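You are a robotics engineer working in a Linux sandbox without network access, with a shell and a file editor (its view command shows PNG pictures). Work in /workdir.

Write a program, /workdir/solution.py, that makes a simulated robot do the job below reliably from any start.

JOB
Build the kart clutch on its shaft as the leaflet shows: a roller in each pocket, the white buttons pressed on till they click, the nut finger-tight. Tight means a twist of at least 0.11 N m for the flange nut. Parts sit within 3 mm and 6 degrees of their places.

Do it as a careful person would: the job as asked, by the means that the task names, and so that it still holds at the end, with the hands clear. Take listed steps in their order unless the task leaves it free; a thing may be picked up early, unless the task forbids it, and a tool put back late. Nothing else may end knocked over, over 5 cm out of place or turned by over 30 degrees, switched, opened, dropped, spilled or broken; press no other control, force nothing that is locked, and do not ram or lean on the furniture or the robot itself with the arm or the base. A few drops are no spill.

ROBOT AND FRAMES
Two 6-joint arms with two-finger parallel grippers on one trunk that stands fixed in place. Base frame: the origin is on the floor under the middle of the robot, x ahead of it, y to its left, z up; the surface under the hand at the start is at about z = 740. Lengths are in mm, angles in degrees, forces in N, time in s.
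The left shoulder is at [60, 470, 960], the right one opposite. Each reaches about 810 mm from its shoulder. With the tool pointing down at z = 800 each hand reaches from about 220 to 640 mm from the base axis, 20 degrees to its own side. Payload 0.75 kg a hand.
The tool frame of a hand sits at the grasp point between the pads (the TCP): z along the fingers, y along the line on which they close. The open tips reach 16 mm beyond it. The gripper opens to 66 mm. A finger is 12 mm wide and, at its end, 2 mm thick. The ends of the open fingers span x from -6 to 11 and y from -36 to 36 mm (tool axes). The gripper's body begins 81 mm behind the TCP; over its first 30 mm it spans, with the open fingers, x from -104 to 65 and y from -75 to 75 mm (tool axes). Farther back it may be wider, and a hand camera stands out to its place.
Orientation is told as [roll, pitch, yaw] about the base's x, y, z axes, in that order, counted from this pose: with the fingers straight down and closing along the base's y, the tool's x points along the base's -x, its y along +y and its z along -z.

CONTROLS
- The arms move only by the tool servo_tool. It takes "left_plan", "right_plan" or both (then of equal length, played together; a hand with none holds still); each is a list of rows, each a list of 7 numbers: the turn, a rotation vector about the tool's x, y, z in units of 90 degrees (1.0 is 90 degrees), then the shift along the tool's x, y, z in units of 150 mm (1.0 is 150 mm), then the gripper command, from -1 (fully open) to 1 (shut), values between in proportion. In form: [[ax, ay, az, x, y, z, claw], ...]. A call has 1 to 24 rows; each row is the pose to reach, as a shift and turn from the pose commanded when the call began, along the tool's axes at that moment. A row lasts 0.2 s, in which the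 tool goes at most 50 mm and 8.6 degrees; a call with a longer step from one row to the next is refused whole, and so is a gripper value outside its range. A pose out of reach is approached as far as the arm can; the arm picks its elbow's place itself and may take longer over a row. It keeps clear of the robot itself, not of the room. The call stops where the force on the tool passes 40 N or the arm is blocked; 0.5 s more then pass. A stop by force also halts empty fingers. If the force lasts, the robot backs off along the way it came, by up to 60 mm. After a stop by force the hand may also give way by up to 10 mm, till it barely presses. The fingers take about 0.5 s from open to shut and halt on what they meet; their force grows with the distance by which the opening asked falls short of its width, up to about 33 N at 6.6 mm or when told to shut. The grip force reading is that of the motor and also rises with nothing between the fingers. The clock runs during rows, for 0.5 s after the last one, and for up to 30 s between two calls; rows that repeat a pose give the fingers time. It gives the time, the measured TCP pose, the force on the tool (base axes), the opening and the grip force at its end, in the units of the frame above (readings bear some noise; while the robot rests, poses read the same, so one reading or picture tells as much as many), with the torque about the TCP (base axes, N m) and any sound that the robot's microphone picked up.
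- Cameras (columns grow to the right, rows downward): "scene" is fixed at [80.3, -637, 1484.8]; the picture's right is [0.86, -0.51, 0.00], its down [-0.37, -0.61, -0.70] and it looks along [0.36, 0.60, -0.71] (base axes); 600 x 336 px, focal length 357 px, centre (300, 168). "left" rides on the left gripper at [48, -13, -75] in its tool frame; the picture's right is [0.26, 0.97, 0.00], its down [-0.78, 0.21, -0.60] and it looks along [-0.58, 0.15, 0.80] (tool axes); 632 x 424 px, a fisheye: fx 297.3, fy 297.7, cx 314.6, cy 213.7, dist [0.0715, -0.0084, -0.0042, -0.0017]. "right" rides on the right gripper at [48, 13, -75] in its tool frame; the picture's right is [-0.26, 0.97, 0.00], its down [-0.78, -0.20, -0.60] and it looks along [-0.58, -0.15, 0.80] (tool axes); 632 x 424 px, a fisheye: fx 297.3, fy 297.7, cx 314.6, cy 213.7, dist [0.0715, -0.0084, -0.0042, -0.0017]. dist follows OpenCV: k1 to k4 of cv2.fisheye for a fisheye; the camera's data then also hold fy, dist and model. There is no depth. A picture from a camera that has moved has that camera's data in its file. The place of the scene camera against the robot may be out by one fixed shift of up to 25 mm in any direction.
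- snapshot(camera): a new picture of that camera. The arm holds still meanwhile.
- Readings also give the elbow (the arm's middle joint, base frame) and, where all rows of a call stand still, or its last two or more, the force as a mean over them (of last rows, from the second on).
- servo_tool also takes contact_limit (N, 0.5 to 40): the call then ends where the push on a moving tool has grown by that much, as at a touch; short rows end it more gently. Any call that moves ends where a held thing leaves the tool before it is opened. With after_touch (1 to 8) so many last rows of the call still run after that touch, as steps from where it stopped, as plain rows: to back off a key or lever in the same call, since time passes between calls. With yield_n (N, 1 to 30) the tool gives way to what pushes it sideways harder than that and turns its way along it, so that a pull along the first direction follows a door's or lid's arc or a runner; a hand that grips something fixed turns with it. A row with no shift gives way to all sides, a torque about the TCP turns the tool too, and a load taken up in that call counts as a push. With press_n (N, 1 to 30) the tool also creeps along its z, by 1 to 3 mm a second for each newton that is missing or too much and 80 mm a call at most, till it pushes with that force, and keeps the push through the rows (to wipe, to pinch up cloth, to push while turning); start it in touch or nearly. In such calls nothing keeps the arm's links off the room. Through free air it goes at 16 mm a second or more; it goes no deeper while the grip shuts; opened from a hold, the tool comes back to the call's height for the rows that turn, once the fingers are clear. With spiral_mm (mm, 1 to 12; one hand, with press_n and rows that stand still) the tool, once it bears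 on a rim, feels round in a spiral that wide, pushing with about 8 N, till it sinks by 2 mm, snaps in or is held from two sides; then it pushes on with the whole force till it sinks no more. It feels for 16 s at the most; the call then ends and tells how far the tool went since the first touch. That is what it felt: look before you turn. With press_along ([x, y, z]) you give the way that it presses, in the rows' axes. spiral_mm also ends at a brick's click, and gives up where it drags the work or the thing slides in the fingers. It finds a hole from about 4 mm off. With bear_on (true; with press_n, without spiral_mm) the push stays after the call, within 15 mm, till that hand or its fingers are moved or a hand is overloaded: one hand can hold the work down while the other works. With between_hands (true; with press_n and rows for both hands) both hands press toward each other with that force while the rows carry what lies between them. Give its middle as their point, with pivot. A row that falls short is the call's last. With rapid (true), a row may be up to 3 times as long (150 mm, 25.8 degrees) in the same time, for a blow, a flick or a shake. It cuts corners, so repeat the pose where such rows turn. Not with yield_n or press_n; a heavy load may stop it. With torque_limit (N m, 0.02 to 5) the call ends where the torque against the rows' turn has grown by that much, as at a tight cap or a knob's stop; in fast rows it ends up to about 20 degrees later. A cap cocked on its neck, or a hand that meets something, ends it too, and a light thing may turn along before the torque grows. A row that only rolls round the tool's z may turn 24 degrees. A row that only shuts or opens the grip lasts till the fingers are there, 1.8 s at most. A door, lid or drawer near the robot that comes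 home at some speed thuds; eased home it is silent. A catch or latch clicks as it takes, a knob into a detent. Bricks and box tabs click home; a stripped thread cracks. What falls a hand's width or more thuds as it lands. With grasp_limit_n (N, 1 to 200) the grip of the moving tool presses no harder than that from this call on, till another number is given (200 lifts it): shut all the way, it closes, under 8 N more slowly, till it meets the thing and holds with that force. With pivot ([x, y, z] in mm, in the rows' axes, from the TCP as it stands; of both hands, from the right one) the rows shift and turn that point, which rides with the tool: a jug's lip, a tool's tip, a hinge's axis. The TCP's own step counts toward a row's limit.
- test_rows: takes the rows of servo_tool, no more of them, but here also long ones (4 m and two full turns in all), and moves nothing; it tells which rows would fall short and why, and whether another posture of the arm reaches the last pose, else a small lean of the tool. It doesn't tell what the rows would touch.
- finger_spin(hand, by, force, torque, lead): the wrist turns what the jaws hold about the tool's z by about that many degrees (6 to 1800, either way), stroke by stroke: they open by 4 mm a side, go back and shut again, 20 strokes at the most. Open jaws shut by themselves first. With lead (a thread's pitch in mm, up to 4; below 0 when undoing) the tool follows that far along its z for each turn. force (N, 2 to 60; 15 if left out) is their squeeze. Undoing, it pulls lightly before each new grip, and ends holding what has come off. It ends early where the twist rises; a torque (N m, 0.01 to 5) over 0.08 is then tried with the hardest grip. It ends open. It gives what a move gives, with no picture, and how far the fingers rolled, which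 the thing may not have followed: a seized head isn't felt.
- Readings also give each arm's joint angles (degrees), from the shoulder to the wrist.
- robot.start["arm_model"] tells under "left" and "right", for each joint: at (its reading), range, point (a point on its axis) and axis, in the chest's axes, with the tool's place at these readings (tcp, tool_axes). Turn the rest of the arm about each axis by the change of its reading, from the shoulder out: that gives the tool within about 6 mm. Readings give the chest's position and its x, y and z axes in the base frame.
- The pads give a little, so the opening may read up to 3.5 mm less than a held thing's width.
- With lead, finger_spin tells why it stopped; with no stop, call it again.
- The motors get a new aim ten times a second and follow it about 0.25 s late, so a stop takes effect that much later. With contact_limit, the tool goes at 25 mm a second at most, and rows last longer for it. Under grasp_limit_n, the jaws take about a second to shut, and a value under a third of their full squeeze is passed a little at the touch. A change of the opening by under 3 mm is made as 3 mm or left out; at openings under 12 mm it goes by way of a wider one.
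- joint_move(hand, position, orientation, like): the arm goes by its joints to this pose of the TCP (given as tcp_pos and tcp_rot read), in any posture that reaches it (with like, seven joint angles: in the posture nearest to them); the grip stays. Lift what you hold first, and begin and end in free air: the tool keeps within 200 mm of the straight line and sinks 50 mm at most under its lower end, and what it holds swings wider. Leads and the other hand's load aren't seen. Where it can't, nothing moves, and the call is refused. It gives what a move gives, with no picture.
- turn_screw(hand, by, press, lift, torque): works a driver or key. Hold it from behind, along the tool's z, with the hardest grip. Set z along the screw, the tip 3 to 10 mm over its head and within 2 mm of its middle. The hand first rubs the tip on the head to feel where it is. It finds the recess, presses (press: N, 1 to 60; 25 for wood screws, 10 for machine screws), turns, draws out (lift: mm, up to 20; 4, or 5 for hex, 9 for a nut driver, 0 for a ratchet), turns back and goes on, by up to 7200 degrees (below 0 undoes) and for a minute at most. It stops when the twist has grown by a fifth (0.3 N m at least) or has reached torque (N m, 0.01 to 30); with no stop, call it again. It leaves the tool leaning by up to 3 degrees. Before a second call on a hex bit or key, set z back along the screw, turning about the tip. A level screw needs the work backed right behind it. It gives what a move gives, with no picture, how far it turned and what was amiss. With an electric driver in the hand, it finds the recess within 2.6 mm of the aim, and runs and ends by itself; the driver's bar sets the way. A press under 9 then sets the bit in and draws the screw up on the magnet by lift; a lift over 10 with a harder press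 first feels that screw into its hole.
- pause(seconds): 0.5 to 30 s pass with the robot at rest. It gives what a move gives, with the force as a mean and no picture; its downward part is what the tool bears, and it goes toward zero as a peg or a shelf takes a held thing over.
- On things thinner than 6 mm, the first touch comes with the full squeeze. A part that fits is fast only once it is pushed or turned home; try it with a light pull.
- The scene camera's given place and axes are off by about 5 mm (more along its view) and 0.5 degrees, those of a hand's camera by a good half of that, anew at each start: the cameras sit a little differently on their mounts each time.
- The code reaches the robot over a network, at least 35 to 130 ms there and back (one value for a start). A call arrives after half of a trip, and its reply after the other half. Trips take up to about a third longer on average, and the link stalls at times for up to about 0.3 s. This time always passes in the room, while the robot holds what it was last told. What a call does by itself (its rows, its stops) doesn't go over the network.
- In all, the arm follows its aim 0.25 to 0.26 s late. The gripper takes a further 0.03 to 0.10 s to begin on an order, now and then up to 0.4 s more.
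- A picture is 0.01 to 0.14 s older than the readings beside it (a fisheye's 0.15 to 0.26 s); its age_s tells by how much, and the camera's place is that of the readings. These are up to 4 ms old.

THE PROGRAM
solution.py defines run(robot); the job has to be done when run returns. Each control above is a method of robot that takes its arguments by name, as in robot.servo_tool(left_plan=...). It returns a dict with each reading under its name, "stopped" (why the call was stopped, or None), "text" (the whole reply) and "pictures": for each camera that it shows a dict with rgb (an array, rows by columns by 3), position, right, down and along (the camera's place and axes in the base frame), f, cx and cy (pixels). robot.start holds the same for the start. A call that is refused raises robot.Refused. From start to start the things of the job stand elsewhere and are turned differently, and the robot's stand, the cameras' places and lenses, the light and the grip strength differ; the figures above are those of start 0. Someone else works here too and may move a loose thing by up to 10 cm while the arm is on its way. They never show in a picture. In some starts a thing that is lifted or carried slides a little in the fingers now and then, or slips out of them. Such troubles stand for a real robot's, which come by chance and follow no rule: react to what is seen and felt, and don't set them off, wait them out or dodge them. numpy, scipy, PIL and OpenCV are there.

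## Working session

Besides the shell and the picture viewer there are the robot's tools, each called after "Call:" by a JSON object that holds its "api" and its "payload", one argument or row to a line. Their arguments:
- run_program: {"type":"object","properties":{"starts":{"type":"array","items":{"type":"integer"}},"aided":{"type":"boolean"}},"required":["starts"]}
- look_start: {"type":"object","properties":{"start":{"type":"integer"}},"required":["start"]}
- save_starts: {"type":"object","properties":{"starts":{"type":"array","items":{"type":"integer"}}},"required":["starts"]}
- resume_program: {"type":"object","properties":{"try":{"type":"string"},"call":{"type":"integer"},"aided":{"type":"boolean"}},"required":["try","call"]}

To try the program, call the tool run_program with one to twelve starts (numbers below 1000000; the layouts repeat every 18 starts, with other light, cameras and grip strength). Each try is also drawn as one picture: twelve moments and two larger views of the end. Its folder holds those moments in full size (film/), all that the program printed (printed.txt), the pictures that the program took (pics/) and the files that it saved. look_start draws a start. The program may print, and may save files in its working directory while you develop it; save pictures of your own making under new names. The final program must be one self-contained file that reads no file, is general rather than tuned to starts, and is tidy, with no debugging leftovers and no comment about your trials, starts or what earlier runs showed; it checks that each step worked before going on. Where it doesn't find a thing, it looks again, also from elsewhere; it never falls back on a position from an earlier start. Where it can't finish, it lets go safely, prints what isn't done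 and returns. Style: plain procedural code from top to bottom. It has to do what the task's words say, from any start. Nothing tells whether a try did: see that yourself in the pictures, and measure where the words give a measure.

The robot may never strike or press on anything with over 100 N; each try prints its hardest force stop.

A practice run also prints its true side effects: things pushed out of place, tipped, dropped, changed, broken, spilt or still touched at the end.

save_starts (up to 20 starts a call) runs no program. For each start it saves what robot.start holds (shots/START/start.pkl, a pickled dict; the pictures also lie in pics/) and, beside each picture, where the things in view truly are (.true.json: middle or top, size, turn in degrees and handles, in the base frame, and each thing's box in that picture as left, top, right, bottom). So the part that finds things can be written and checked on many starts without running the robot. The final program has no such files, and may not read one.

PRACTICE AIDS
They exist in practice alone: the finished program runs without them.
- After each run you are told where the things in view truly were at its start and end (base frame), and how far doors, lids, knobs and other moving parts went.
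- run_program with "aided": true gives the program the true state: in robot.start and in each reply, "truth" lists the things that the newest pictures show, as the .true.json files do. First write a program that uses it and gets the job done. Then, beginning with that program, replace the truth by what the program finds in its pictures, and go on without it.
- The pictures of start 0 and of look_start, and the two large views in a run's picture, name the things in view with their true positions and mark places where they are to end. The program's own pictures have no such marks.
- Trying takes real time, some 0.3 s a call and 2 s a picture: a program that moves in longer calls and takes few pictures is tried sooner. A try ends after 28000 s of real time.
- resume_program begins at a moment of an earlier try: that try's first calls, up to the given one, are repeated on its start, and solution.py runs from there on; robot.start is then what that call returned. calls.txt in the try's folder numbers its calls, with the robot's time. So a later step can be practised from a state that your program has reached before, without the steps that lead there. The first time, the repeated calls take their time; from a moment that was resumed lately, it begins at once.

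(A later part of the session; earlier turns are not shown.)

```bash
cd /workdir && cat src/10_geometry.py src/65_plan.py
```

```text
import cv2
import numpy as np
from scipy.optimize import differential_evolution
from scipy.spatial.transform import Rotation

# ---------------------------------------------------------------- geometry

HANDS = ('left', 'right')
OTHER = {'left': 'right', 'right': 'left'}
UP = np.array([0.0, 0.0, 1.0])
TOOL_DOWN = np.diag([-1.0, 1.0, -1.0])
TABLE = 740.0


def rot(vector):
    """Rotation matrix of a rotation vector in degrees."""
    return cv2.Rodrigues(np.radians(np.asarray(vector, float)))[0]


def rotvec(matrix):
    return Rotation.from_matrix(matrix).as_rotvec(degrees=True)


def rot_x(angle):
    return rot([angle, 0, 0])


def rot_y(angle):
    return rot([0, angle, 0])


def rot_z(angle):
    return rot([0, 0, angle])


def wrap(angle, period=360.0):
    return (angle + period / 2) % period - period / 2


def unit(vector):
    return vector / np.maximum(np.linalg.norm(vector, axis=-1, keepdims=True), 1e-9)


def heading(angle):
    """Level unit vector at an azimuth in degrees."""
    return np.array([np.cos(np.radians(angle)), np.sin(np.radians(angle)), 0.0])


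def azimuth(vector):
    return np.degrees(np.arctan2(vector[1], vector[0]))


def gap(a, b):
    """Level distance between two points."""
    return np.hypot(a[0] - b[0], a[1] - b[1])


def at_height(point, z):
    return np.array([point[0], point[1], z], float)


def tool_turn(facing, lean):
    """Tool axes with the camera looking toward `facing` and the fingers leaning that way."""
    return rot_z(facing) @ rot_y(-lean) @ TOOL_DOWN


# ---------------------------------------------------------------- kinematics
# Joint vectors: base turn, shoulder, elbow, forearm roll, wrist pitch, tool roll.

SHOULDER = {'left': np.array([60.0, 470.0, 959.6]), 'right': np.array([60.0, -470.0, 959.6])}
UPPER_ARM = np.array([60.0, 0.0, 300.0])
FOREARM, HAND_LENGTH = 300.0, 199.4
MIRROR = np.array([-1, 1, 1, -1, 1, -1])
LOAD = {'left': 0.0, 'right': 0.0}


def chain(hand, q):
    """Tool position and axes, and each joint's axis and pivot."""
    base = rot_z(q[0])
    upper = base @ rot_y(q[1])
    fore = upper @ rot_y(q[2])
    rolled = fore @ rot_z(q[3])
    pitched = rolled @ rot_y(q[4])
    tool = pitched @ rot_z(q[5])
    shoulder = SHOULDER[hand]
    elbow = shoulder + upper @ UPPER_ARM
    wrist = elbow + FOREARM * fore[:, 2]
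    axes = np.array([base[:, 2], upper[:, 1], fore[:, 1], rolled[:, 2], pitched[:, 1], tool[:, 2]])
    pivots = np.array([shoulder, shoulder, elbow, wrist, wrist, wrist])
    return wrist + HAND_LENGTH * tool[:, 2], tool, axes, pivots


def forward(hand, q):
    return chain(hand, q)[:2]


def jacobian(hand, q):
    """Tool shift (mm) and turn (degrees) for each degree of each joint."""
    tip, _, axes, pivots = chain(hand, q)
    return np.vstack([np.radians(np.cross(axes, tip - pivots).T), axes.T])


def inverse(hand, positions, turns):
    """Elbow-up joint angles for one or many tool poses; beyond the arm's length the elbow is straight."""
    wrist = positions - HAND_LENGTH * turns[..., 2] - SHOULDER[hand]
    upper, crank = np.linalg.norm(UPPER_ARM), np.arctan2(UPPER_ARM[0], UPPER_ARM[2])
    span = np.clip(np.linalg.norm(wrist, axis=-1), 60, upper + FOREARM - 0.01)
    lift = np.arccos((upper ** 2 + span ** 2 - FOREARM ** 2) / (2 * upper * span))
    q0 = np.arctan2(wrist[..., 1], wrist[..., 0])
    q1 = np.arctan2(np.hypot(wrist[..., 0], wrist[..., 1]), wrist[..., 2]) - lift - crank
    q2 = np.arccos((span ** 2 - upper ** 2 - FOREARM ** 2) / (2 * upper * FOREARM)) + crank
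    rest = Rotation.from_euler('ZY', np.stack([q0, q1 + q2], -1)).inv().as_matrix() @ turns
    return np.degrees(np.stack([q0, q1, q2, np.arctan2(rest[..., 1, 2], rest[..., 0, 2]),
                                np.arccos(np.clip(rest[..., 2, 2], -1, 1)),
                                np.arctan2(rest[..., 2, 1], -rest[..., 2, 0])], -1))


def weight_torque(hand, q):
    """Rough torque of the arm's weight and its load about each joint, in N m."""
    tip, tool, axes, pivots = chain(hand, q)
    shoulder, elbow, wrist = pivots[1:4]
    places = np.array([(shoulder + elbow) / 2, (elbow + wrist) / 2, wrist, wrist + 90 * tool[:, 2],
                       tip + 10 * tool[:, 2]])
    masses = np.array([1.2, 1.0, 0.6, 0.7, LOAD[hand]])
    carried = np.arange(6)[:, None] <= np.array([1, 2, 4, 5, 5])
    levers = ((places - pivots[:, None]) * (masses * carried)[..., None]).sum(1)
    return (np.cross(levers, -0.0098 * UP) * axes).sum(1)


def read_joints(hand, reply):
    """Joint angles of a reply, sharpened with the finer tool and elbow readings."""
    listed = np.delete(reply[hand + '_joint angles'], 2) * (MIRROR if hand == 'left' else 1)
    turn = Rotation.from_euler('xyz', reply[hand + '_tcp_rot'], degrees=True).as_matrix() @ TOOL_DOWN
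    tip, tool, axes, pivots = chain(hand, listed)
    elbow = np.zeros((3, 6))
    elbow[:, :2] = np.radians(np.cross(axes[:2], pivots[2] - pivots[:2]).T)
    weights = np.repeat([10, 20, 2, 25], [3, 3, 3, 6])
    rows = np.vstack([jacobian(hand, listed), elbow, np.eye(6)])
    errors = np.r_[reply[hand + '_tcp_pos'] - tip, rotvec(turn @ tool.T),
                   reply[hand + '_elbow'] - pivots[2], np.zeros(6)]
    return listed + np.linalg.lstsq(rows * weights[:, None], errors * weights, rcond=None)[0]


# ---------------------------------------------------------------- room for the hand

# The large parts as stacks of discs: (radius, top).
DISCS = {'fixed sheave': [(52, 6), (30, 12), (12, 58)], 'sliding sheave': [(52, 20), (16.5, 32)],
         'ramp plate': [(50, 4), (15, 16)]}
SHAFT_TOP = 126.0


def raise_disc(heights, centre, radius, top):
    mask = np.zeros(heights.shape, np.uint8)
    cell = (np.asarray(centre[:2]) - BENCH_LOW) / MAP_STEP * 8
    cv2.circle(mask, (int(cell[1]), int(cell[0])), int(radius / MAP_STEP * 8), 1, -1, shift=3)
    np.maximum(heights, np.float32(top) * mask, out=heights)


def map_ground():
    """Heights of what stays put: bench, robot, leaflet, jig and shaft."""
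    grid = level_grid(BENCH_LOW, BENCH_HIGH, TABLE, MAP_STEP)
    depth = cv2.distanceTransform(WORK['leaflet'], cv2.DIST_L2, 3) * MAP_STEP
    heights = np.minimum(TABLE + (10 + 2 * depth) * (depth > 0), TABLE + 270).astype(np.float32)
    heights[(np.abs(grid - WORK['axis'])[..., :2] <= JIG_SIZE / 2).all(2)] = TABLE + JIG_HEIGHT
    for bolt in lattice((-BOLT[0], BOLT[0]), (-BOLT[1], BOLT[1]), (0,)):
        raise_disc(heights, WORK['axis'] + bolt, 8, TABLE + 22)
    heights[grid[..., 0] < ROBOT_FRONT] = TABLE + 95
    sides = grid[WORK['free'], 1]
    heights[(grid[..., 1] < sides.min() - 50) | (grid[..., 1] > sides.max() + 50)] = TABLE + 200
    raise_disc(heights, WORK['axis'], 22, TABLE + 30)
    raise_disc(heights, WORK['axis'], 8.5, TABLE + SHAFT_TOP)
    WORK['ground'] = heights


def on_shaft(thing):
    return thing['kind'] in STAGES and gap(thing['position'], WORK['axis']) < 20


def post_places(sheave, z):
    return [sheave['position'] + sheave['turn'] @ (POST_RADIUS * heading(angle) + z * UP) for angle in POSTS]


def height_maps(without=None, built=False):
    """How high things stand over the bench: closely for the fingers, widely for the rest of the hand."""
    heights = WORK['ground'].copy()
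    if built:
        raise_disc(heights, WORK['axis'], 56, TABLE + 118)
    for place in [(a + b) / 2 for a in WORK['rests'] for b in WORK['rests'] if gap(a, b) < 110]:
        raise_disc(heights, place, 26, TABLE + 12)
    for thing in THINGS:
        kind, position = thing['kind'], thing['position']
        if kind == 'sliding sheave' and all(thing is not held for held in HELD.values()):
            for post in post_places(thing, 33.5):
                raise_disc(heights, post, 2.5, post[2])
        if thing is without or thing['lost']:
            continue
        for radius, top in DISCS.get(kind, []):
            raise_disc(heights, position, radius, position[2] + top)
        if kind not in DISCS:
            long = kind == 'button' and is_lying(thing['turn'])
            raise_disc(heights, middle_of(thing), KINDS[kind][1] + 4 * long, top_of(thing) + 4 * long)
    return heights, cv2.dilate(heights, disc(5))


def room_under(heights, points):
    """The least height of each set of points over a height map."""
    cells = np.clip(((points[..., :2] - BENCH_LOW) / MAP_STEP + 0.5).astype(int), 0, np.array(heights.shape) - 1)
    return (points[..., 2] - heights[cells[..., 0], cells[..., 1]]).min(-1)


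def both_fingers(width):
    return np.vstack([finger_points(width, side) for side in (-1, 1)])


def pose_costs(hand, positions, turns, widths, rise, maps):
    """How awkward tool poses are, entered from `rise` above; infinite where they can't be taken."""
    costs = 2 * (1 + turns[:, 2, 2] + sum(strain(rough_joints(hand, positions + h * UP, turns)) for h in (0, rise)))
    able = np.isfinite(costs)
    room = room_under(maps[1], positions[able, None] + HAND_BODY @ turns[able].transpose(0, 2, 1))
    costs[able] += np.where(room > 5, np.maximum((22 - room) / 17, 0) ** 2, np.inf)
    able = np.isfinite(costs)
    fingers = both_fingers(0) + widths[able, None, None] * (both_fingers(1) - both_fingers(0))
    points = positions[able, None] + fingers @ turns[able].transpose(0, 2, 1)
    costs[able] += np.where(room_under(maps[0], points) > -1.5, 0, np.inf) + 0.4 * (room_under(maps[1], points) < -1.5)
    costs[able] += 2 * ((points[..., 0] < ROBOT_FRONT + 14) & (points[..., 2] > TABLE + 38)).any(1)
    sight_line = np.linspace(FINGER_TIP, mount(hand)[0], 9)[2:6] @ turns[able].transpose(0, 2, 1)
    costs[able] += 1.5 * (room_under(maps[1], positions[able, None] + sight_line) < 13 - rise)
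    for tried_hand, position, turn in WORK['failed']:
        alike = (np.linalg.norm(positions - position, axis=1) < 20) & ((turns * turn).sum((1, 2)) > 2.9)
        costs += 1.5 * alike * (tried_hand == hand)
    return costs


# ---------------------------------------------------------------- choosing grips
# A grip is the tool's place and axes in the part's own axes, the width between the pads, and a risk.

# width between the pads, and how high over the part's foot the finger tips end
UPRIGHT_GRIP = {'spacer': (32, 2), 'fixed sheave': (24, 34), 'idler': (34, 3), 'sliding sheave': (33, 23.5),
                'ramp plate': (29.5, 5.5), 'washer': (32, 0), 'nut': (18, 6)}
LEANS = (-35, -25, -10, 0, 10, 20, 28, 35, 40, 45, 50)
SLACK = 7.0


def grip_at(thing, point, facing, lean, width, risk=0.0, tilt=0.0):
    """The grip whose fingers' lowest corner is level with a point and whose pads close over it."""
    turn = rot(tilt * heading(facing)) @ tool_turn(facing, lean)
    aside = 5 * np.clip(lean / 55, -1, 1)
    lift = (5 - abs(aside)) * abs(np.sin(np.radians(lean))) + (width + SLACK) / 2 * abs(np.sin(np.radians(tilt)))
    aside -= FINGER_TIP[0] * (thing['kind'] == 'nut')
    position = point + lift * UP - turn @ (FINGER_TIP + [aside, 0, 0])
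    return {'place': (position - thing['position']) @ thing['turn'], 'turn': thing['turn'].T @ turn,
            'width': width, 'risk': risk}


def final_grips(thing):
    """The grips on a part, as it lies, that serve to fit it."""
    kind, middle, axis = thing['kind'], thing['position'], thing['turn'][:, 2]
    if kind == 'roller':
        return [grip_at(thing, middle - 1.5 * UP, azimuth(axis) + turn, lean, 13) for turn in (90, 270) for lean in LEANS]
    if kind == 'button':
        return [grip_at(thing, middle + 3 * axis - 5 * UP, azimuth(-axis), lean, 13) for lean in LEANS if lean > 30]
    (width, height), yaw = UPRIGHT_GRIP[kind], azimuth(thing['turn'][:, 0])
    turns, most = (range(30, 360, 60), 20) if kind == 'nut' else (range(0, 360, 15), 90)
    return [grip_at(thing, middle + height * UP, yaw + turn, lean, width)
            for turn in turns for lean in LEANS if abs(lean) <= most]


def other_grips(thing):
    """Further grips, good enough to carry a part to a better place."""
    kind, middle, axis = thing['kind'], thing['position'], thing['turn'][:, 2]
    if kind == 'nut':
        return [grip_at(thing, middle + 5 * UP, azimuth(thing['turn'][:, 0]) + turn, lean,
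                        *((18, 0.7) if turn % 60 == 30 else (21, 1.5))) for turn in range(0, 360, 10) for lean in LEANS]
    if kind == 'button':
        return [grip_at(thing, middle + shift * axis - 5 * UP, azimuth(axis) + turn, lean,
                        round(np.abs(heading(turn)) @ [13, 21, 0]),
                        0.7 + abs(heading(2 * turn)[1]) + abs(shift) / 6 + abs(tilt) / 12, tilt)
                for turn in range(0, 360, 10) for lean in LEANS for tilt in (-12, 0, 12)
                for shift in ((-5, 0, 5) if abs(wrap(turn, 180)) <= 30 else (0,))]
    return []


def tool_for(grip, position, turn):
    """The tool's pose when a part in this grip has that pose."""
    return position + turn @ grip['place'], turn @ grip['turn']


def grip_costs(grips, poses, rise, maps):
    """Costs by hand, pose of the part and grip."""
    positions, turns = (np.array(values) for values in zip(*poses))
    places = positions[:, None] + np.array([grip['place'] for grip in grips]) @ turns.transpose(0, 2, 1)
    tools = turns[:, None] @ np.array([grip['turn'] for grip in grips])
    widths = np.tile([grip['width'] + SLACK for grip in grips], len(poses))
    batches = np.array_split(np.arange(len(widths)), 1 + len(widths) // 1500)
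    costs = [pose_costs(hand, places.reshape(-1, 3)[batch], tools.reshape(-1, 3, 3)[batch], widths[batch], rise, maps)
             for hand in HANDS for batch in batches]
    return np.hstack(costs).reshape(2, len(poses), len(grips))


def twist_costs(grips, poses, angle, maps):
    """Costs by hand, pose and grip of turning a part by an angle about the vertical."""
    return np.max([grip_costs(grips, [(position, rot_z(part) @ turn) for position, turn in poses], 0, maps)
                   for part in np.linspace(0, angle, abs(angle) // 15 + 1)], axis=0)


def seat_costs(thing, grips, seats, maps):
    """Costs by hand, seat and grip of fitting a part."""
    if thing['kind'] in ROLLING:
        heights = maps[0].copy()
        raise_disc(heights, WORK['axis'], 14, TABLE + SHAFT_TOP + 3)
        return grip_costs(grips, seats, 25, (heights, maps[1]))
    costs = grip_costs(grips, seats, TABLE + SHAFT_TOP + 12 - seats[0][0][2], maps)
    if thing['kind'] == 'nut':
        costs += twist_costs(grips, seats, -60, maps) + [25 * (1 + grip['turn'][2, 2]) for grip in grips]
    return costs


def resting(thing, place=(0, 0), yaw=0):
    """The part as it would rest on the bench at a place, in the usual way."""
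    turn = rot_z(yaw) @ rot_y(TILTS.get(thing['kind'], [0])[0])
    return dict(thing, position=rest_pose(thing['kind'], at_height(place, TABLE), turn)[0], turn=turn)


def free_places(thing, maps):
    """Places of the bench with room to put a part down and take it again."""
    bare = (maps[0] <= TABLE) & WORK['free']
    room = cv2.distanceTransform(bare.astype(np.uint8), cv2.DIST_L2, 3) * MAP_STEP
    places = level_grid(BENCH_LOW, BENCH_HIGH, TABLE, MAP_STEP)[::20, ::20]
    wanted = max(KINDS[thing['kind']][1] + 18, 42)
    return places[(room[::20, ::20] > wanted) & (places[..., 0] > 250) & (places[..., 0] < 560)
                  & (np.abs(places[..., 1]) < 380)]


def taking_costs(thing, grips, maps):
    return grip_costs(grips, [(thing['position'], thing['turn'])], 25, maps) + [grip['risk'] for grip in grips]


def snug_grip(hand, button, facing, heights):
    """The slanted grip on a lying button that keeps farthest from the joints' ends, the shaft and the ground."""
    middle, axis = button['position'], button['turn'][:, 2]
    shell = np.vstack([HAND_BODY, lattice(np.linspace(-22, 22, 7), np.linspace(-75, 75, 21), (-76,)), both_fingers(19)])

    def grip_for(shift, askew, lean, tilt):
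        point = middle + shift * axis - (13 + SLACK) / 2 * abs(np.sin(np.radians(tilt))) * UP
        return grip_at(button, point, facing + askew, lean, 13, 2.0, tilt)

    def leeway(values):
        position, turn = tool_for(grip_for(*values), middle, button['turn'])
        q, points = joints_for(hand, position, turn), position + shell @ turn.T
        from_shaft = np.linalg.norm((points - WORK['axis'])[points[:, 2] < TABLE + SHAFT_TOP + 2, :2], axis=1) - 8.5
        return min(3 * (1 + np.minimum(q - JOINT_LOW, JOINT_HIGH - q).min()), from_shaft.min(initial=99),
                   room_under(heights, points) + 1)

    best = differential_evolution(lambda values: -leeway(values), [(-7.5, 7.5), (-22, 22), (-35, 55), (-34, 34)],
                                  seed=0, maxiter=45, popsize=12, polish=False)
    dbg('snug', hand, best.x, -best.fun)
    return grip_for(*best.x), -best.fun


def snug_grips(button, maps):
    """Grips and their costs for a button that lies where no ordinary grip has room."""
    hand, facing = nearer_hand(button['position']), azimuth(button['turn'][:, 2])
    grips, leeways = zip(*(snug_grip(hand, button, facing + side, maps[0]) for side in (0, 180)))
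    costs = np.full((2, 1, 2), np.inf)
    costs[HANDS.index(hand), 0] = [8 - leeway if leeway > -2 else np.inf for leeway in leeways]
    return grips, costs


def best_plan(costs, grips, goals, move):
    hand, goal, grip = np.unravel_index(costs.argmin(), costs.shape)
    return {'cost': costs.min(), 'hand': HANDS[hand], 'grip': grips[grip], 'goal': goals[goal], 'move': move}


def plan_direct(thing, seats):
    """The cheapest way to bring a part straight to one of its seats."""
    maps, grips = height_maps(thing), final_grips(thing)
    return best_plan(taking_costs(thing, grips, maps) + seat_costs(thing, grips, seats, maps), grips, seats, 'fit')


def bench_stops(thing, turn, maps):
    """Poses in which a part could be put down on the bench, tilted as in this turn."""
    poses = [rest_pose(thing['kind'], np.zeros(3), rot_z(yaw) @ turn) for yaw in range(0, 360, 30)]
    places = list(free_places(thing, maps)) or [at_height(thing['position'], TABLE)]
    return [(place + position, stop_turn) for place in places for position, stop_turn in poses]


def plan_detour(thing, seats):
    """The cheapest way to bring a part to a place on the bench from which it can go to a seat."""
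    maps, later, grips = height_maps(thing), height_maps(thing, built=True), final_grips(thing) + other_grips(thing)
    take = taking_costs(thing, grips, maps)
    if thing['kind'] == 'button' and np.isinf(take.min()):
        grips, take = snug_grips(thing, maps)
    best = np.argsort(take.min((0, 1)))[:40]
    grips, take = [grips[k] for k in best], take[..., best]
    stops = bench_stops(thing, resting(thing)['turn'], maps)
    again = final_grips(resting(thing))
    again = again[::1 if len(again) < 50 else 5]
    onward = grip_costs(again, stops, 25, later) + seat_costs(thing, again, seats, maps).min(1, keepdims=True)
    costs = 0.6 * (take + grip_costs(grips, stops, 25, maps)) + onward.min((0, 2))[:, None] + 1.5
    return best_plan(costs, grips, stops, 'shift')


def plan_tipping(thing, wanted):
    """The cheapest way to tip a part toward a wanted tilt and put it down again."""
    kind, turn, maps = thing['kind'], thing['turn'], height_maps(thing)
    facings = azimuth(turn[:, 2]) + np.array([0, 180]) if is_lying(turn) else range(0, 360, 30)
    grips = [grip_at(thing, middle_of(thing) - 3 * UP, facing, lean, 2 * KINDS[kind][1], 0.5)
             for facing in facings for lean in range(-45, 56, 10)]
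    take, plans = taking_costs(thing, grips, maps), []
    for k in np.argsort(take.min((0, 1)))[:80]:
        for angle in (-90, -70, -56, 56, 70, 90):
            tipped = turn @ rot(angle * grips[k]['turn'][:, 1])
            if abs(tilt_of(tipped) - wanted) < abs(tilt_of(turn) - wanted) - 45:
                stops = bench_stops(thing, tipped, maps)
                costs = take[..., k, None] + grip_costs(grips[k:k + 1], stops, 25, maps) + (90 - abs(angle)) / 25
                plans.append(best_plan(costs, grips[k:k + 1], stops, 'shift'))
    return min(plans, key=lambda plan: plan['cost'])


def plan_move(thing, seats, detour=False):
    """The next move for a part: straight to a seat, to a better place, or back onto its usual side."""
    if tumbled(thing):
        return plan_tipping(thing, TILTS[thing['kind']][0])
    plans = [] if detour else [plan_direct(thing, seats)]
    if detour or plans[0]['cost'] >= 3:
        plans.append(plan_detour(thing, seats))
    return min(plans, key=lambda plan: plan['cost'])


def in_shadow(thing):
    """Whether the finished clutch would make a part much harder to take."""
    grips = final_grips(thing) + other_grips(thing)
    now, later = (taking_costs(thing, grips, height_maps(thing, built)).min() for built in (False, True))
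    return later > now + 1 or np.isinf(later)
```

```bash
cd /workdir && cat src/80_rings.py src/60_find.py; cat dev/spy.py dev/full.py dev/lg.sh dev/press.py
```

```text
# ---------------------------------------------------------------- parts that go on the shaft

# The heights over the bench at which a part's foot meets an edge on its way down, and its seat.
STAGES = {'spacer': (126, 112, 30), 'fixed sheave': (126, 112, 40), 'idler': (126, 112, 98, 52),
          'sliding sheave': (126, 112, 98, 66), 'ramp plate': (126, 112, 108, 98), 'washer': (126, 114),
          'nut': (126, 119)}
NUT_PITCH, NUT_TORQUE = 1.5, 0.22


def fit_on_shaft(views, thing, seat):
    """The pose along the shaft at which a part lies best on these pictures, and its support."""
    kind, turn = thing['kind'], rot_z(azimuth(thing['turn'][:, 0]))
    fits = [fit_pose(views, kind, seat + z * UP, turn, [*1.5 * LEVEL, 5 * UP], twists_for(kind, turn, 30), 0.03)
            for z in range(0, int(SHAFT_TOP) + 6 - STAGES[kind][-1], 8)]
    scores = [support + 0.2 * likeness(views[0], kind, position, turn) for position, turn, support in fits]
    position, turn, support = fits[np.argmax(scores + 0.03 * np.eye(len(fits))[0])]
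    if position[2] > seat[2] + 4:
        position, _, support = fit_pose(views, kind, position, turn, [*3 * LEVEL, 5 * UP], 22 * LEVEL, 0.02)
    dbg('on shaft', kind, position - seat, support, np.round(100 * np.array(scores)))
    return position, turn, support


def check_on_shaft(robot, hand, thing):
    """Look along the shaft for a part, and from lower down if in doubt; tells whether it is on its seat."""
    seat, views = WORK['axis'] + STAGES[thing['kind']][-1] * UP, []
    for slant in (38, 62):
        views.append(look_at(robot, hand, seat + 12 * UP, 170, slant))
        position, turn, support = fit_on_shaft(views, thing, seat)
        if support > 0.3 and position[2] < seat[2] + 2.5:
            break
    thing.update(position=position, turn=turn, lost=support <= 0.3)
    seated = support > 0.3 and position[2] < seat[2] + 4
    if seated:
        thing.update({'started': True} if thing['kind'] == 'nut' else {'position': seat, 'fitted': True})
    return seated


def thread_on(robot, hand, seat):
    """Lower the held ring over the shaft to its seat."""
    thing, axis = HELD[hand], WORK['axis']
    stages = np.array(STAGES[thing['kind']])
    hover(robot, hand, axis + (SHAFT_TOP + 10) * UP, seat[1])
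    bring(robot, hand, in_tool(hand), axis + (SHAFT_TOP + 6) * UP, 0.9, 2.5)
    left = work_down(robot, hand, in_tool(hand), seat[0], stages - stages[-1], 4.5)
    if left + stages[-1] > SHAFT_TOP - 4.5:
        raise RuntimeError('the %s does not go over the shaft' % thing['kind'])
    let_go(robot, hand)
    if not check_on_shaft(robot, hand, thing):
        raise RuntimeError('the %s is not down on its seat' % thing['kind'])


def start_nut(robot, hand, seat):
    """Set the held nut on the top of the thread."""
    top = WORK['axis'] + (SHAFT_TOP - 1) * UP
    hover(robot, hand, top + 10 * UP, seat[1])
    bring(robot, hand, in_tool(hand), top + 6 * UP, 0.6, 2)
    work_down(robot, hand, in_tool(hand), top - 4 * UP, [4], 9)
    feel_round(robot, hand, in_tool(hand), 2)
    dbg('nut on', held_pose(hand)[0] - top, ARM[hand]['force'])
    if gap(held_pose(hand)[0], top) > 4.5:
        raise RuntimeError('the nut does not sit on the thread')


def twist_nut(robot, hand, centre, turn, stroke):
    """Turn the held nut by one stroke; tells whether the twist stopped it again and again."""
    done, halts = 0, 0
    while halts < 3:
        step = min(stroke - done, 30) if halts else stroke - done
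        ran = follow(robot, hand, arc(hand, in_tool(hand), centre - 1 * UP, rot_z(-done) @ turn, -step), 0.9, False,
                     torque_limit=NUT_TORQUE)
        if ran and done + step > stroke - 1:
            return False
        before, done = done, -rotvec(pose(hand)[1] @ turn.T)[2]
        halts = 0 if ran else halts + 1 if done - before < 15 else 1
        dbg('halt', done, ARM[hand]['width'], robot.last[hand + '_ft_torque'])
    return True


def screw_on(robot, hand, seat):
    """Start the held nut on the thread and turn it, stroke by stroke, until it is tight."""
    nut = HELD[hand]
    if not nut.get('started'):
        start_nut(robot, hand, seat)
    foot, turn = in_tool(hand), tool_for(nut['grip'], *seat)[1]
    centre = (held_pose(hand)[0] + at_height(WORK['axis'], held_pose(hand)[0][2])) / 2
    nut.update(started=True, position=centre.copy())
    lowest = centre[2] - 6 if seat[0][2] == TABLE + STAGES['nut'][-1] else TABLE + STAGES['nut'][-1]
    stroke = 120 if np.isfinite(strain(arc(hand, foot, centre, turn, -120))).all() else 60
    for _ in range(2200 // stroke):
        tight = twist_nut(robot, hand, centre, turn, stroke)
        dbg('stroke', off_by(hand, foot, centre), ARM[hand]['force'], robot.last[hand + '_ft_torque'], ARM[hand]['width'])
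        if tight:
            break
        HELD[hand] = None
        set_grip(robot, hand, 29)
        centre[2] = max(centre[2] - stroke / 360 * NUT_PITCH, lowest)
        follow(robot, hand, arc(hand, foot, centre, rot_z(-stroke) @ turn, stroke), 1.4, False)
        bring(robot, hand, foot, centre, 1.2, 1.2)
        if set_grip(robot, hand, 0) > 21.5:
            centre[2], lowest = centre[2] + 1.2, lowest + 1.2
        HELD[hand] = nut
    let_go(robot, hand)
    seated = check_on_shaft(robot, hand, nut)
    nut.update(fitted=seated and tight, started=seated or tight)
    if not nut['fitted']:
        raise RuntimeError('the nut has not run down tight')


# ---------------------------------------------------------------- finding the parts
# A tint is a colour's lightness, redness and yellowness against the bench's wood.

LEVEL = np.eye(3)[:2]

# count, radius and height as it stands, lowest and highest tint, and the ring that has this tint
KINDS = {
    'ramp plate': (1, 50, 16, (-2, -2, -3), (2, -0.15, -0.6), (16, 46)),
    'sliding sheave': (1, 52, 34, (-1.2, -0.32, -0.62), (1, -0.05, -0.2), (14, 49)),
    'fixed sheave': (1, 52, 58, (-1.2, -0.2, 0.12), (1, 0.13, 2), (14, 49)),
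    'roller': (6, 9, 13, (-2, -3, -0.45), (1, -0.28, 2), (0, 7)),
    'idler': (1, 17, 14, (-2, 0.13, 0.05), (1, 2, 2), (12, 17)),
    'spacer': (1, 16, 10, (-3, -0.3, -0.7), (-0.3, 0.04, -0.05), (9, 15.5)),
    'washer': (1, 16, 5, (-0.35, -0.3, -0.62), (1, 0, -0.14), (7.5, 15)),
    'nut': (1, 12.5, 14, (-2, -0.15, 0.14), (1, 0.15, 2), (5, 12)),
    'button': (3, 6.5, 21, (-0.05, -0.3, -0.62), (1, 0, -0.13), (0, 7))}
ROLLING = ('roller', 'button')
# The tilts of its axis at which a part can come to rest, the usual one first.
TILTS = {'spacer': (0, 90), 'idler': (0, 90), 'roller': (90, 0), 'button': (90, 0, 180), 'nut': (0, 106, 180)}
ROBOT_FRONT, RACK_HEIGHT = 175, 8
JIG_TINT, JIG_SIZE, JIG_HEIGHT = ((-1.3, 0.0, -0.6), (0.1, 0.5, -0.08)), np.array([128, 148]), 16
BOLT = np.array([55, 65])
THINGS = []
WORK = {'mistaken': [], 'rests': [], 'failed': []}


def wood_colour(view):
    """The wood's colour in a picture, judged by its hue in this camera's other pictures."""
    if 'wood' not in view:
        top, seen = top_view(view, level_grid((200, -600), (680, 560), TABLE, 4.0), 0.3)
        colours = top[seen] if seen.sum() > 100 else view['rgb'][view['clear'] > 0].astype(np.float32)
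        known = ARM[view['hand']].get('wood', np.median(colours, axis=0))
        tints = tint_of(colours, known)
        alike = (np.abs(tints) < [0.6, 0.08, 0.14]).all(1)
        view['wood'] = np.median(colours[alike], axis=0) if alike.sum() > 100 else known
    return view['wood']


def tint_of(colours, wood):
    logs = np.log(colours + 10) - np.log(wood + 10)
    return logs @ np.array([[2, 2, 2], [6, -6, 0], [3, 3, -6]], np.float32).T / 6


def tint_map(views, grid):
    """Median tint of a level grid over several pictures, and where any of them shows it."""
    layers = np.full((len(views),) + grid.shape, np.nan, np.float32)
    for layer, view in zip(layers, views):
        top, seen = top_view(view, grid, 0.4)
        layer[seen] = tint_of(top[seen], wood_colour(view))
    layers.sort(axis=0)
    count = np.isfinite(layers[..., :1]).sum(0, keepdims=True)
    tints = np.nan_to_num(sum(np.take_along_axis(layers, k, 0)[0] for k in ((count - 1) // 2, count // 2)) / 2)
    seen = count[0, ..., 0] > 0
    wood = ((np.abs(tints) < [0.45, 0.09, 0.18]).all(2) & seen).astype(np.float32)
    size = (int(130 / (grid[1, 0, 0] - grid[0, 0, 0])),) * 2
    drift = cv2.blur(tints * wood[..., None], size) / (cv2.blur(wood, size)[..., None] + 0.03)
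    return (tints - drift) * seen[..., None], seen


def within(tints, low, high):
    """How surely each tint lies between two others (0 to 1)."""
    margin = np.minimum(tints - np.float32(low), np.float32(high) - tints) / np.float32([0.2, 0.07, 0.1])
    return np.clip(0.5 + margin.min(-1), 0, 1)


def blob_scores(tints, grid, kind, inner, outer):
    """How much each place of a map looks like the middle of a ring with a part's tint."""
    step = grid[1, 0, 0] - grid[0, 0, 0]
    span = np.arange(-int((outer + 14) / step), int((outer + 14) / step) + 1) * step
    radii = np.hypot(span[:, None], span)
    body, around = (radii >= inner) & (radii <= outer), (radii > outer + 6) & (radii < outer + 14)
    kernel = (body / body.sum() - around / around.sum()).astype(np.float32)
    return cv2.filter2D(within(tints, *KINDS[kind][3:5]), -1, kernel)


def lying(yaw):
    """Axes of a part that lies with its own axis pointing to this azimuth."""
    return rot_z(yaw) @ rot_y(90)


def is_lying(turn):
    return abs(turn[2, 2]) < 0.7


def tilt_of(turn):
    return np.degrees(np.arccos(np.clip(turn[2, 2], -1, 1)))


def tumbled(thing):
    """Whether a part on the bench rests in another way than the usual one."""
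    return not thing['fitted'] and abs(tilt_of(thing['turn']) - TILTS.get(thing['kind'], [0])[0]) > 45


def foot_of(kind):
    return {'roller': -6.5, 'button': -10.5}.get(kind, 0.0)


def hull_of(kind):
    radius, height = KINDS[kind][1:3]
    rings = (radius, 0), (radius / 2, 0), (9 if kind == 'nut' else min(radius, 17), height)
    return np.vstack([circle(ring, foot_of(kind) + z)[:, 0] for ring, z in rings])


def middle_of(thing):
    return thing['position'] + thing['turn'][:, 2] * (foot_of(thing['kind']) + KINDS[thing['kind']][2] / 2)


def top_of(thing):
    return thing['position'][2] + (hull_of(thing['kind']) @ thing['turn'][2]).max()


def rest_pose(kind, place, turn):
    """The pose of a part with this turn that touches the level of a place, its middle over that place."""
    middle = turn[:, 2] * (foot_of(kind) + KINDS[kind][2] / 2)
    return place - at_height(middle, (hull_of(kind) @ turn[2]).min()), turn


def nearest_views(views, point, count):
    """The pictures that show a point from nearest."""
    showing = [view for view in views if sample(view['clear'], project(view, point)[None, None])[0, 0]]
    return sorted(showing, key=lambda view: np.linalg.norm(view['eye'] - point))[:count]


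def hole_depth(view, position, turn):
    """How much darker the middle of a button's nearer end is than the ring round it; None if no end shows."""
    facing = unit(view['eye'] - position) @ turn[:, 2]
    span = np.linspace(-2, 2, 9)
    spots = lattice(span, span, [10.5 * np.sign(facing)])[:, None] + np.vstack([circle(1, 0), circle(4.3, 0)])[:, 0]
    pixels = project(view, position + spots @ turn.T)
    if abs(facing) < 0.4 or sample(view['clear'], pixels, cv2.INTER_NEAREST).mean() < 0.7:
        return None
    grey = np.log(sample(view['rgb'].astype(np.float32), pixels).mean(2) + 10)
    return (np.sort(grey[:, 13:])[:, 2] - grey[:, :13].mean(1)).max()


def likeness(view, kind, positions, turns):
    """How much of a part has the part's hue in a picture (0 to 1), at one or many poses."""
    _, radius, height, low, high, (inner, outer) = KINDS[kind]
    if kind in ROLLING and is_lying(turns.reshape(-1, 3, 3)[0]):
        spots = np.tile(circle(3, radius * 0.8)[::2, 0], (4, 1))
        spots = spots + np.linspace(4 - height / 2, height / 2 - 4, 4).repeat(8)[:, None] * turns[..., None, :, 2]
    else:
        top = {'fixed sheave': 6, 'sliding sheave': 18, 'ramp plate': 4, 'nut': 8, 'roller': 4, 'button': 0}
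        ring = 7.3 if kind == 'roller' else (inner + outer) / 2
        spots = circle(ring, top.get(kind, height))[:, 0] @ turns.swapaxes(-1, -2)
    pixels = project(view, positions[..., None, :] + spots)
    shown = sample(view['clear'], pixels, cv2.INTER_NEAREST)
    tints = tint_of(sample(view['rgb'], pixels).astype(np.float32), wood_colour(view))
    return (shown * within(tints, (-9,) + low[1:], (9,) + high[1:])).sum(-1) / np.maximum(shown.sum(-1), 4)


def postures(kind, place, stray):
    """The poses in which a part may rest at a place; a stray one may have tumbled."""
    floors = [TABLE + JIG_HEIGHT * (np.abs(place - WORK['axis'])[:2] < JIG_SIZE / 2).all()]
    if kind == 'roller':
        racked = any(gap(place, rest_place) < 15 for rest_place in WORK['rests'])
        floors = [floors[0], floors[0] + RACK_HEIGHT][racked and not stray:]
    yaws = (0, 90) if kind == 'roller' else (0, 90, 180, 270)
    return [rest_pose(kind, at_height(place, floor), rot_z(yaw) @ rot_y(tilt)) for floor in floors
            for tilt in TILTS.get(kind, [0])[:3 if stray else 1] for yaw in (yaws if tilt % 180 else [0])]


def twists_for(kind, turn, angle):
    """The turn about the vertical that a picture can tell for a part."""
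    return [angle * UP] if is_lying(turn) or 'marks' in SHAPES[kind] else []


def size_up(views, kind, place, stray):
    """Fit a part that was spotted near a place."""
    views = nearest_views(views, place, 4)
    doubt = 14 if kind == 'sliding sheave' else 7
    fits = [fit_pose(views, kind, position, turn, doubt * LEVEL, twists_for(kind, turn, 60), tinted=kind in ROLLING)
            for position, turn in postures(kind, place, stray) if views]
    position, turn, support = max(fits, key=lambda fit: fit[2], default=(place, np.eye(3), 0))
    return {'kind': kind, 'position': position, 'turn': turn, 'support': support,
            'fitted': False, 'lost': False, 'stray': stray}


def spot(views, scores, grid, kind, count, stray):
    """The likeliest parts of a kind at the peaks of a map of scores."""
    found = []
    for _ in range(count + 3):
        if scores.max() < 0.22:
            break
        place = grid.reshape(-1, 3)[scores.argmax()]
        thing = size_up(views, kind, place, stray)
        doubts = sum(gap(place, other) < 15 for other in WORK['mistaken'])
        thing['score'] = scores.max() * thing['support'] * 0.6 ** doubts
        dbg('   spot', kind, thing['position'], tilt_of(thing['turn']), scores.max(), thing['support'])
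        found += [thing] if outside(middle_of(thing), THINGS + found, 2) else []
        scores[np.linalg.norm(grid - place, axis=2) < 2 * KINDS[kind][1] + 6] = 0
    return [thing for thing in sorted(found, key=lambda thing: -thing['score'])[:count] if thing['score'] > 0.24]


def outside(places, things, margin=4):
    """Which of some places none of these things covers."""
    free = np.ones(places.shape[:-1], bool)
    for thing in things:
        free &= np.linalg.norm((places - middle_of(thing))[..., :2], axis=-1) > KINDS[thing['kind']][1] + margin
    return free


def find_jig(views, tints, grid):
    """Find the shaft, and mark the leaflet and what else stands behind the jig."""
    step = grid[1, 0, 0] - grid[0, 0, 0]
    scores = cv2.blur(within(tints, *JIG_TINT), tuple((JIG_SIZE[::-1] / step).astype(int).tolist()))
    place = at_height(grid.reshape(-1, 3)[scores.argmax()], TABLE)
    views = nearest_views(views, place + 30 * UP, 6)
    WORK['axis'], _, support = fit_pose(views, 'collar', place, np.eye(3), 14 * LEVEL)
    paper = ((tints[..., 2] < -0.13) & (grid[..., 0] > place[0] + 80)).astype(np.uint8)
    _, labels, boxes, _ = cv2.connectedComponentsWithStats(cv2.morphologyEx(paper, cv2.MORPH_OPEN, disc(3 / step)))
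    WORK['leaflet'] = np.zeros(grid.shape[:2], np.uint8)
    for label, (left, _, wide, _, _) in enumerate(boxes):
        if label and 200 < wide * step < 800 and left > 0:
            points = np.argwhere(labels == label)[:, ::-1]
            behind = np.c_[points[:, 0], np.full(len(points), len(grid))]
            cv2.fillConvexPoly(WORK['leaflet'], cv2.convexHull(np.vstack([points, behind])), 1)
    return scores.max() > 0.45 and support > 0.25


def find_bench(views):
    """Find the jig and the part of the bench on which things may lie; tells whether that worked."""
    for hand in HANDS:
        ARM[hand]['wood'] = np.median([wood_colour(view) for view in views if view['hand'] == hand], axis=0)
    grid = level_grid(BENCH_LOW, BENCH_HIGH, TABLE + 8, MAP_STEP)
    tints, seen = tint_map(views, grid)
    if not find_jig(views, tints, grid):
        return False
    wood = ((np.abs(tints) < [0.6, 0.1, 0.18]).all(2) & seen).astype(np.uint8)
    _, labels, boxes, _ = cv2.connectedComponentsWithStats(cv2.morphologyEx(wood, cv2.MORPH_OPEN, disc(6)))
    left, _, wide, _, _ = boxes[1 + boxes[1:, 4].argmax()]
    bench = (WORK['leaflet'] == 0) & (grid[..., 0] > ROBOT_FRONT + 24)
    bench[:, :left + 4] = bench[:, left + wide - 4:] = False
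    offsets = np.abs(grid - WORK['axis'])[..., :2]
    WORK['free'] = bench & (offsets > JIG_SIZE / 2).any(2)
    WORK['open'] = bench & (np.linalg.norm(offsets, axis=2) > 34) & (np.linalg.norm(offsets - BOLT, axis=2) > 14)
    return True


def find_parts(views, near=None, stray=False):
    """Add to THINGS those missing parts that the pictures show; stray ones may lie anyhow, also on the jig."""
    grid = level_grid(BENCH_LOW, BENCH_HIGH, TABLE + 8, MAP_STEP)
    low, high = (tint_map(views, grid + z * UP)[0] for z in (0, 12))
    area = WORK['open' if stray else 'free'] & (near is None or np.linalg.norm((grid - near)[..., :2], axis=2) < 190)
    for kind in KINDS:
        missing = KINDS[kind][0] - sum(thing['kind'] == kind for thing in THINGS)
        if missing > 0:
            scores = blob_scores(high if kind == 'roller' else low, grid, kind, *KINDS[kind][5])
            if stray and kind in TILTS:
                scores = np.maximum(scores, 0.9 * blob_scores(low if kind == 'roller' else high, grid, kind, 0, 7))
            THINGS.extend(spot(views, scores * (area & outside(grid, THINGS)), grid, kind, missing, stray))
    racked = [thing['position'] for thing in loose('roller') if abs(thing['position'][2] - TABLE - RACK_HEIGHT - 9) < 1]
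    if len(racked) > 2:
        WORK['rests'] += [place for place in racked if all(gap(place, known) > 8 for known in WORK['rests'])]


def loose(kind):
    return [thing for thing in THINGS if thing['kind'] == kind and not thing['fitted'] and not thing['lost']]


def fitted(kind):
    return [thing for thing in THINGS if thing['kind'] == kind and thing['fitted']]



# ---- dev harness
import pickle, time, os, glob
cv2.setNumThreads(1)
np.set_printoptions(precision=1,suppress=True,linewidth=200)
_LOG=open('dbg.txt','w'); ROBOT=[None]
def dbg(*a):
    print(ROBOT[0].n if ROBOT[0] else '',*['%.2f'%x if isinstance(x,(float,np.floating)) else x for x in a],file=_LOG,flush=True)
def lean_of(R): return '%d/%d'%(wrap(azimuth(R[:,1])-90),np.degrees(np.arctan2(-R[2,0],-R[2,2])))
class Spy:
    def __init__(s,robot,n=0): s.r=robot; s.start=robot.start; s.n=n; s.log=[]; s.Refused=robot.Refused; ROBOT[0]=s
    def __getattr__(s,k):
        f=getattr(s.r,k)
        def g(**kw):
            r=f(**kw); s.n+=1; s.last=r
            if k!='snapshot':
                s.log.append((s.n,k,kw,{a:b for a,b in r.items() if a not in('pictures','truth')},{h:ARM[h].get('aim') for h in HANDS},dict(LOAD)))
                extra=[l for l in r['text'].split('\n') if not l.startswith(('stops so far','left_','right_','t:','chest','left joints','right joints'))]
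                if r['stopped'] or extra: dbg('  !!',k,r['stopped'],' | '.join(extra)[:330])
            return r
        return g
_look=look
def look(robot,hand):
    v=_look(robot,hand); v['call']=robot.n; H=HELD[hand]
    pickle.dump(dict(hand=hand,q=v['q'],width=v['width'],rgb=v['rgb'],truth=robot.last.get('truth'),call=robot.n,load=LOAD[hand],
        held=H and (H['kind'],)+held_pose(hand)),open('v%03d.pkl'%robot.n,'wb'))
    return v
STATE=('ARM','WORK','THINGS','HELD','LOAD')
def keep(robot):
    pickle.dump({k:globals()[k] for k in STATE},open('s%d.pkl'%robot.n,'wb')); pickle.dump(ARM,open('arm.pkl','wb'))
def recall(robot):
    """find the saved state that belongs to this resumed moment"""
    t,q=robot.start['t'],np.r_[robot.start['left_tcp_pos'],robot.start['right_tcp_pos']]
    best=None
    for f in glob.glob('/workdir/runs/%s_start*/s%d.pkl'%RESUME):
        S=pickle.load(open(f,'rb')); e=np.abs(np.r_[forward('left',S['ARM']['left']['q'])[0],forward('right',S['ARM']['right']['q'])[0]]-q).max()
        if best is None or e<best[0]: best=(e,S)
    globals().update(best[1]); dbg('recalled',best[0]); take_readings(robot.start)

import traceback
_run=run; _advance=advance
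def now(robot): return robot.log[-1][3]['t'] if robot.log else 0
def advance(robot,kind):
    keep(robot); t=time.process_time(); n=len(still_to_fit()); _advance(robot,kind)
    if len(still_to_fit())<n: dbg('## done',kind,'cpu %.0f'%(time.process_time()-t),'t',now(robot))
def run(robot):
    robot=Spy(robot)
    try: _run(robot)
    except Exception as e: dbg(traceback.format_exc()); print('CRASH',repr(e)[:200])
    finally: pickle.dump(robot.log,open('log.pkl','wb')); keep(robot)
#!/bin/sh
# usage: lg.sh run start lo hi [exclude-regex]
awk -v lo=$3 -v hi=$4 '$1>=lo && $1<=hi' /workdir/runs/$1_start$2/dbg.txt | grep -v "None stops so far" | grep -v -E "${5:-spot|bring|fits}" | cut -c1-${W:-140}
# summary of all button presses: pose, depth on pin, force, sink, lateral shift, result
import glob,re,sys
for d in sorted(glob.glob('/workdir/runs/%s_start*'%sys.argv[1])):
    out=[]; P=[]; on=False
    def flush():
        global P
        if P: out.append('F%.0f(%.0f,%.0f) lat %.1f,%.1f sink %.1f%s'%(P[-1][6],P[-1][4],P[-1][5],*P[-1][1:4],' SNAP' if snap else '')); P=[]
    for l in open(d+'/dbg.txt'):
        w=l.replace('[',' ').replace(']',' ').split()
        if '== button' in l: pose=w[3][0]+' '+w[-1]; snap=False; P=[]; out=[]
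        elif len(w)>2 and w[1]=='on' and w[2]=='pin': out.append('%s pin %s'%(w[0],w[3]))
        elif len(w)>2 and w[1]=='on' and w[2]=='cap': flush(); out.append('cap %s,%s,%s F%s'%(*w[3:6],w[8]))
        elif 'heard: snap' in l: snap=True
        elif 'passed 40' in l or '!! servo_tool f' in l: out.append('stop')
        elif len(w)>2 and w[1]=='press': P.append([float(x) for x in w[2:]])
        elif ('## done button' in l or 'SETBACK' in l) and out:
            flush(); print(d.split('start')[1],pose,' | '.join(out),'ok' if 'done' in l else 'FAIL'); out=[]
```

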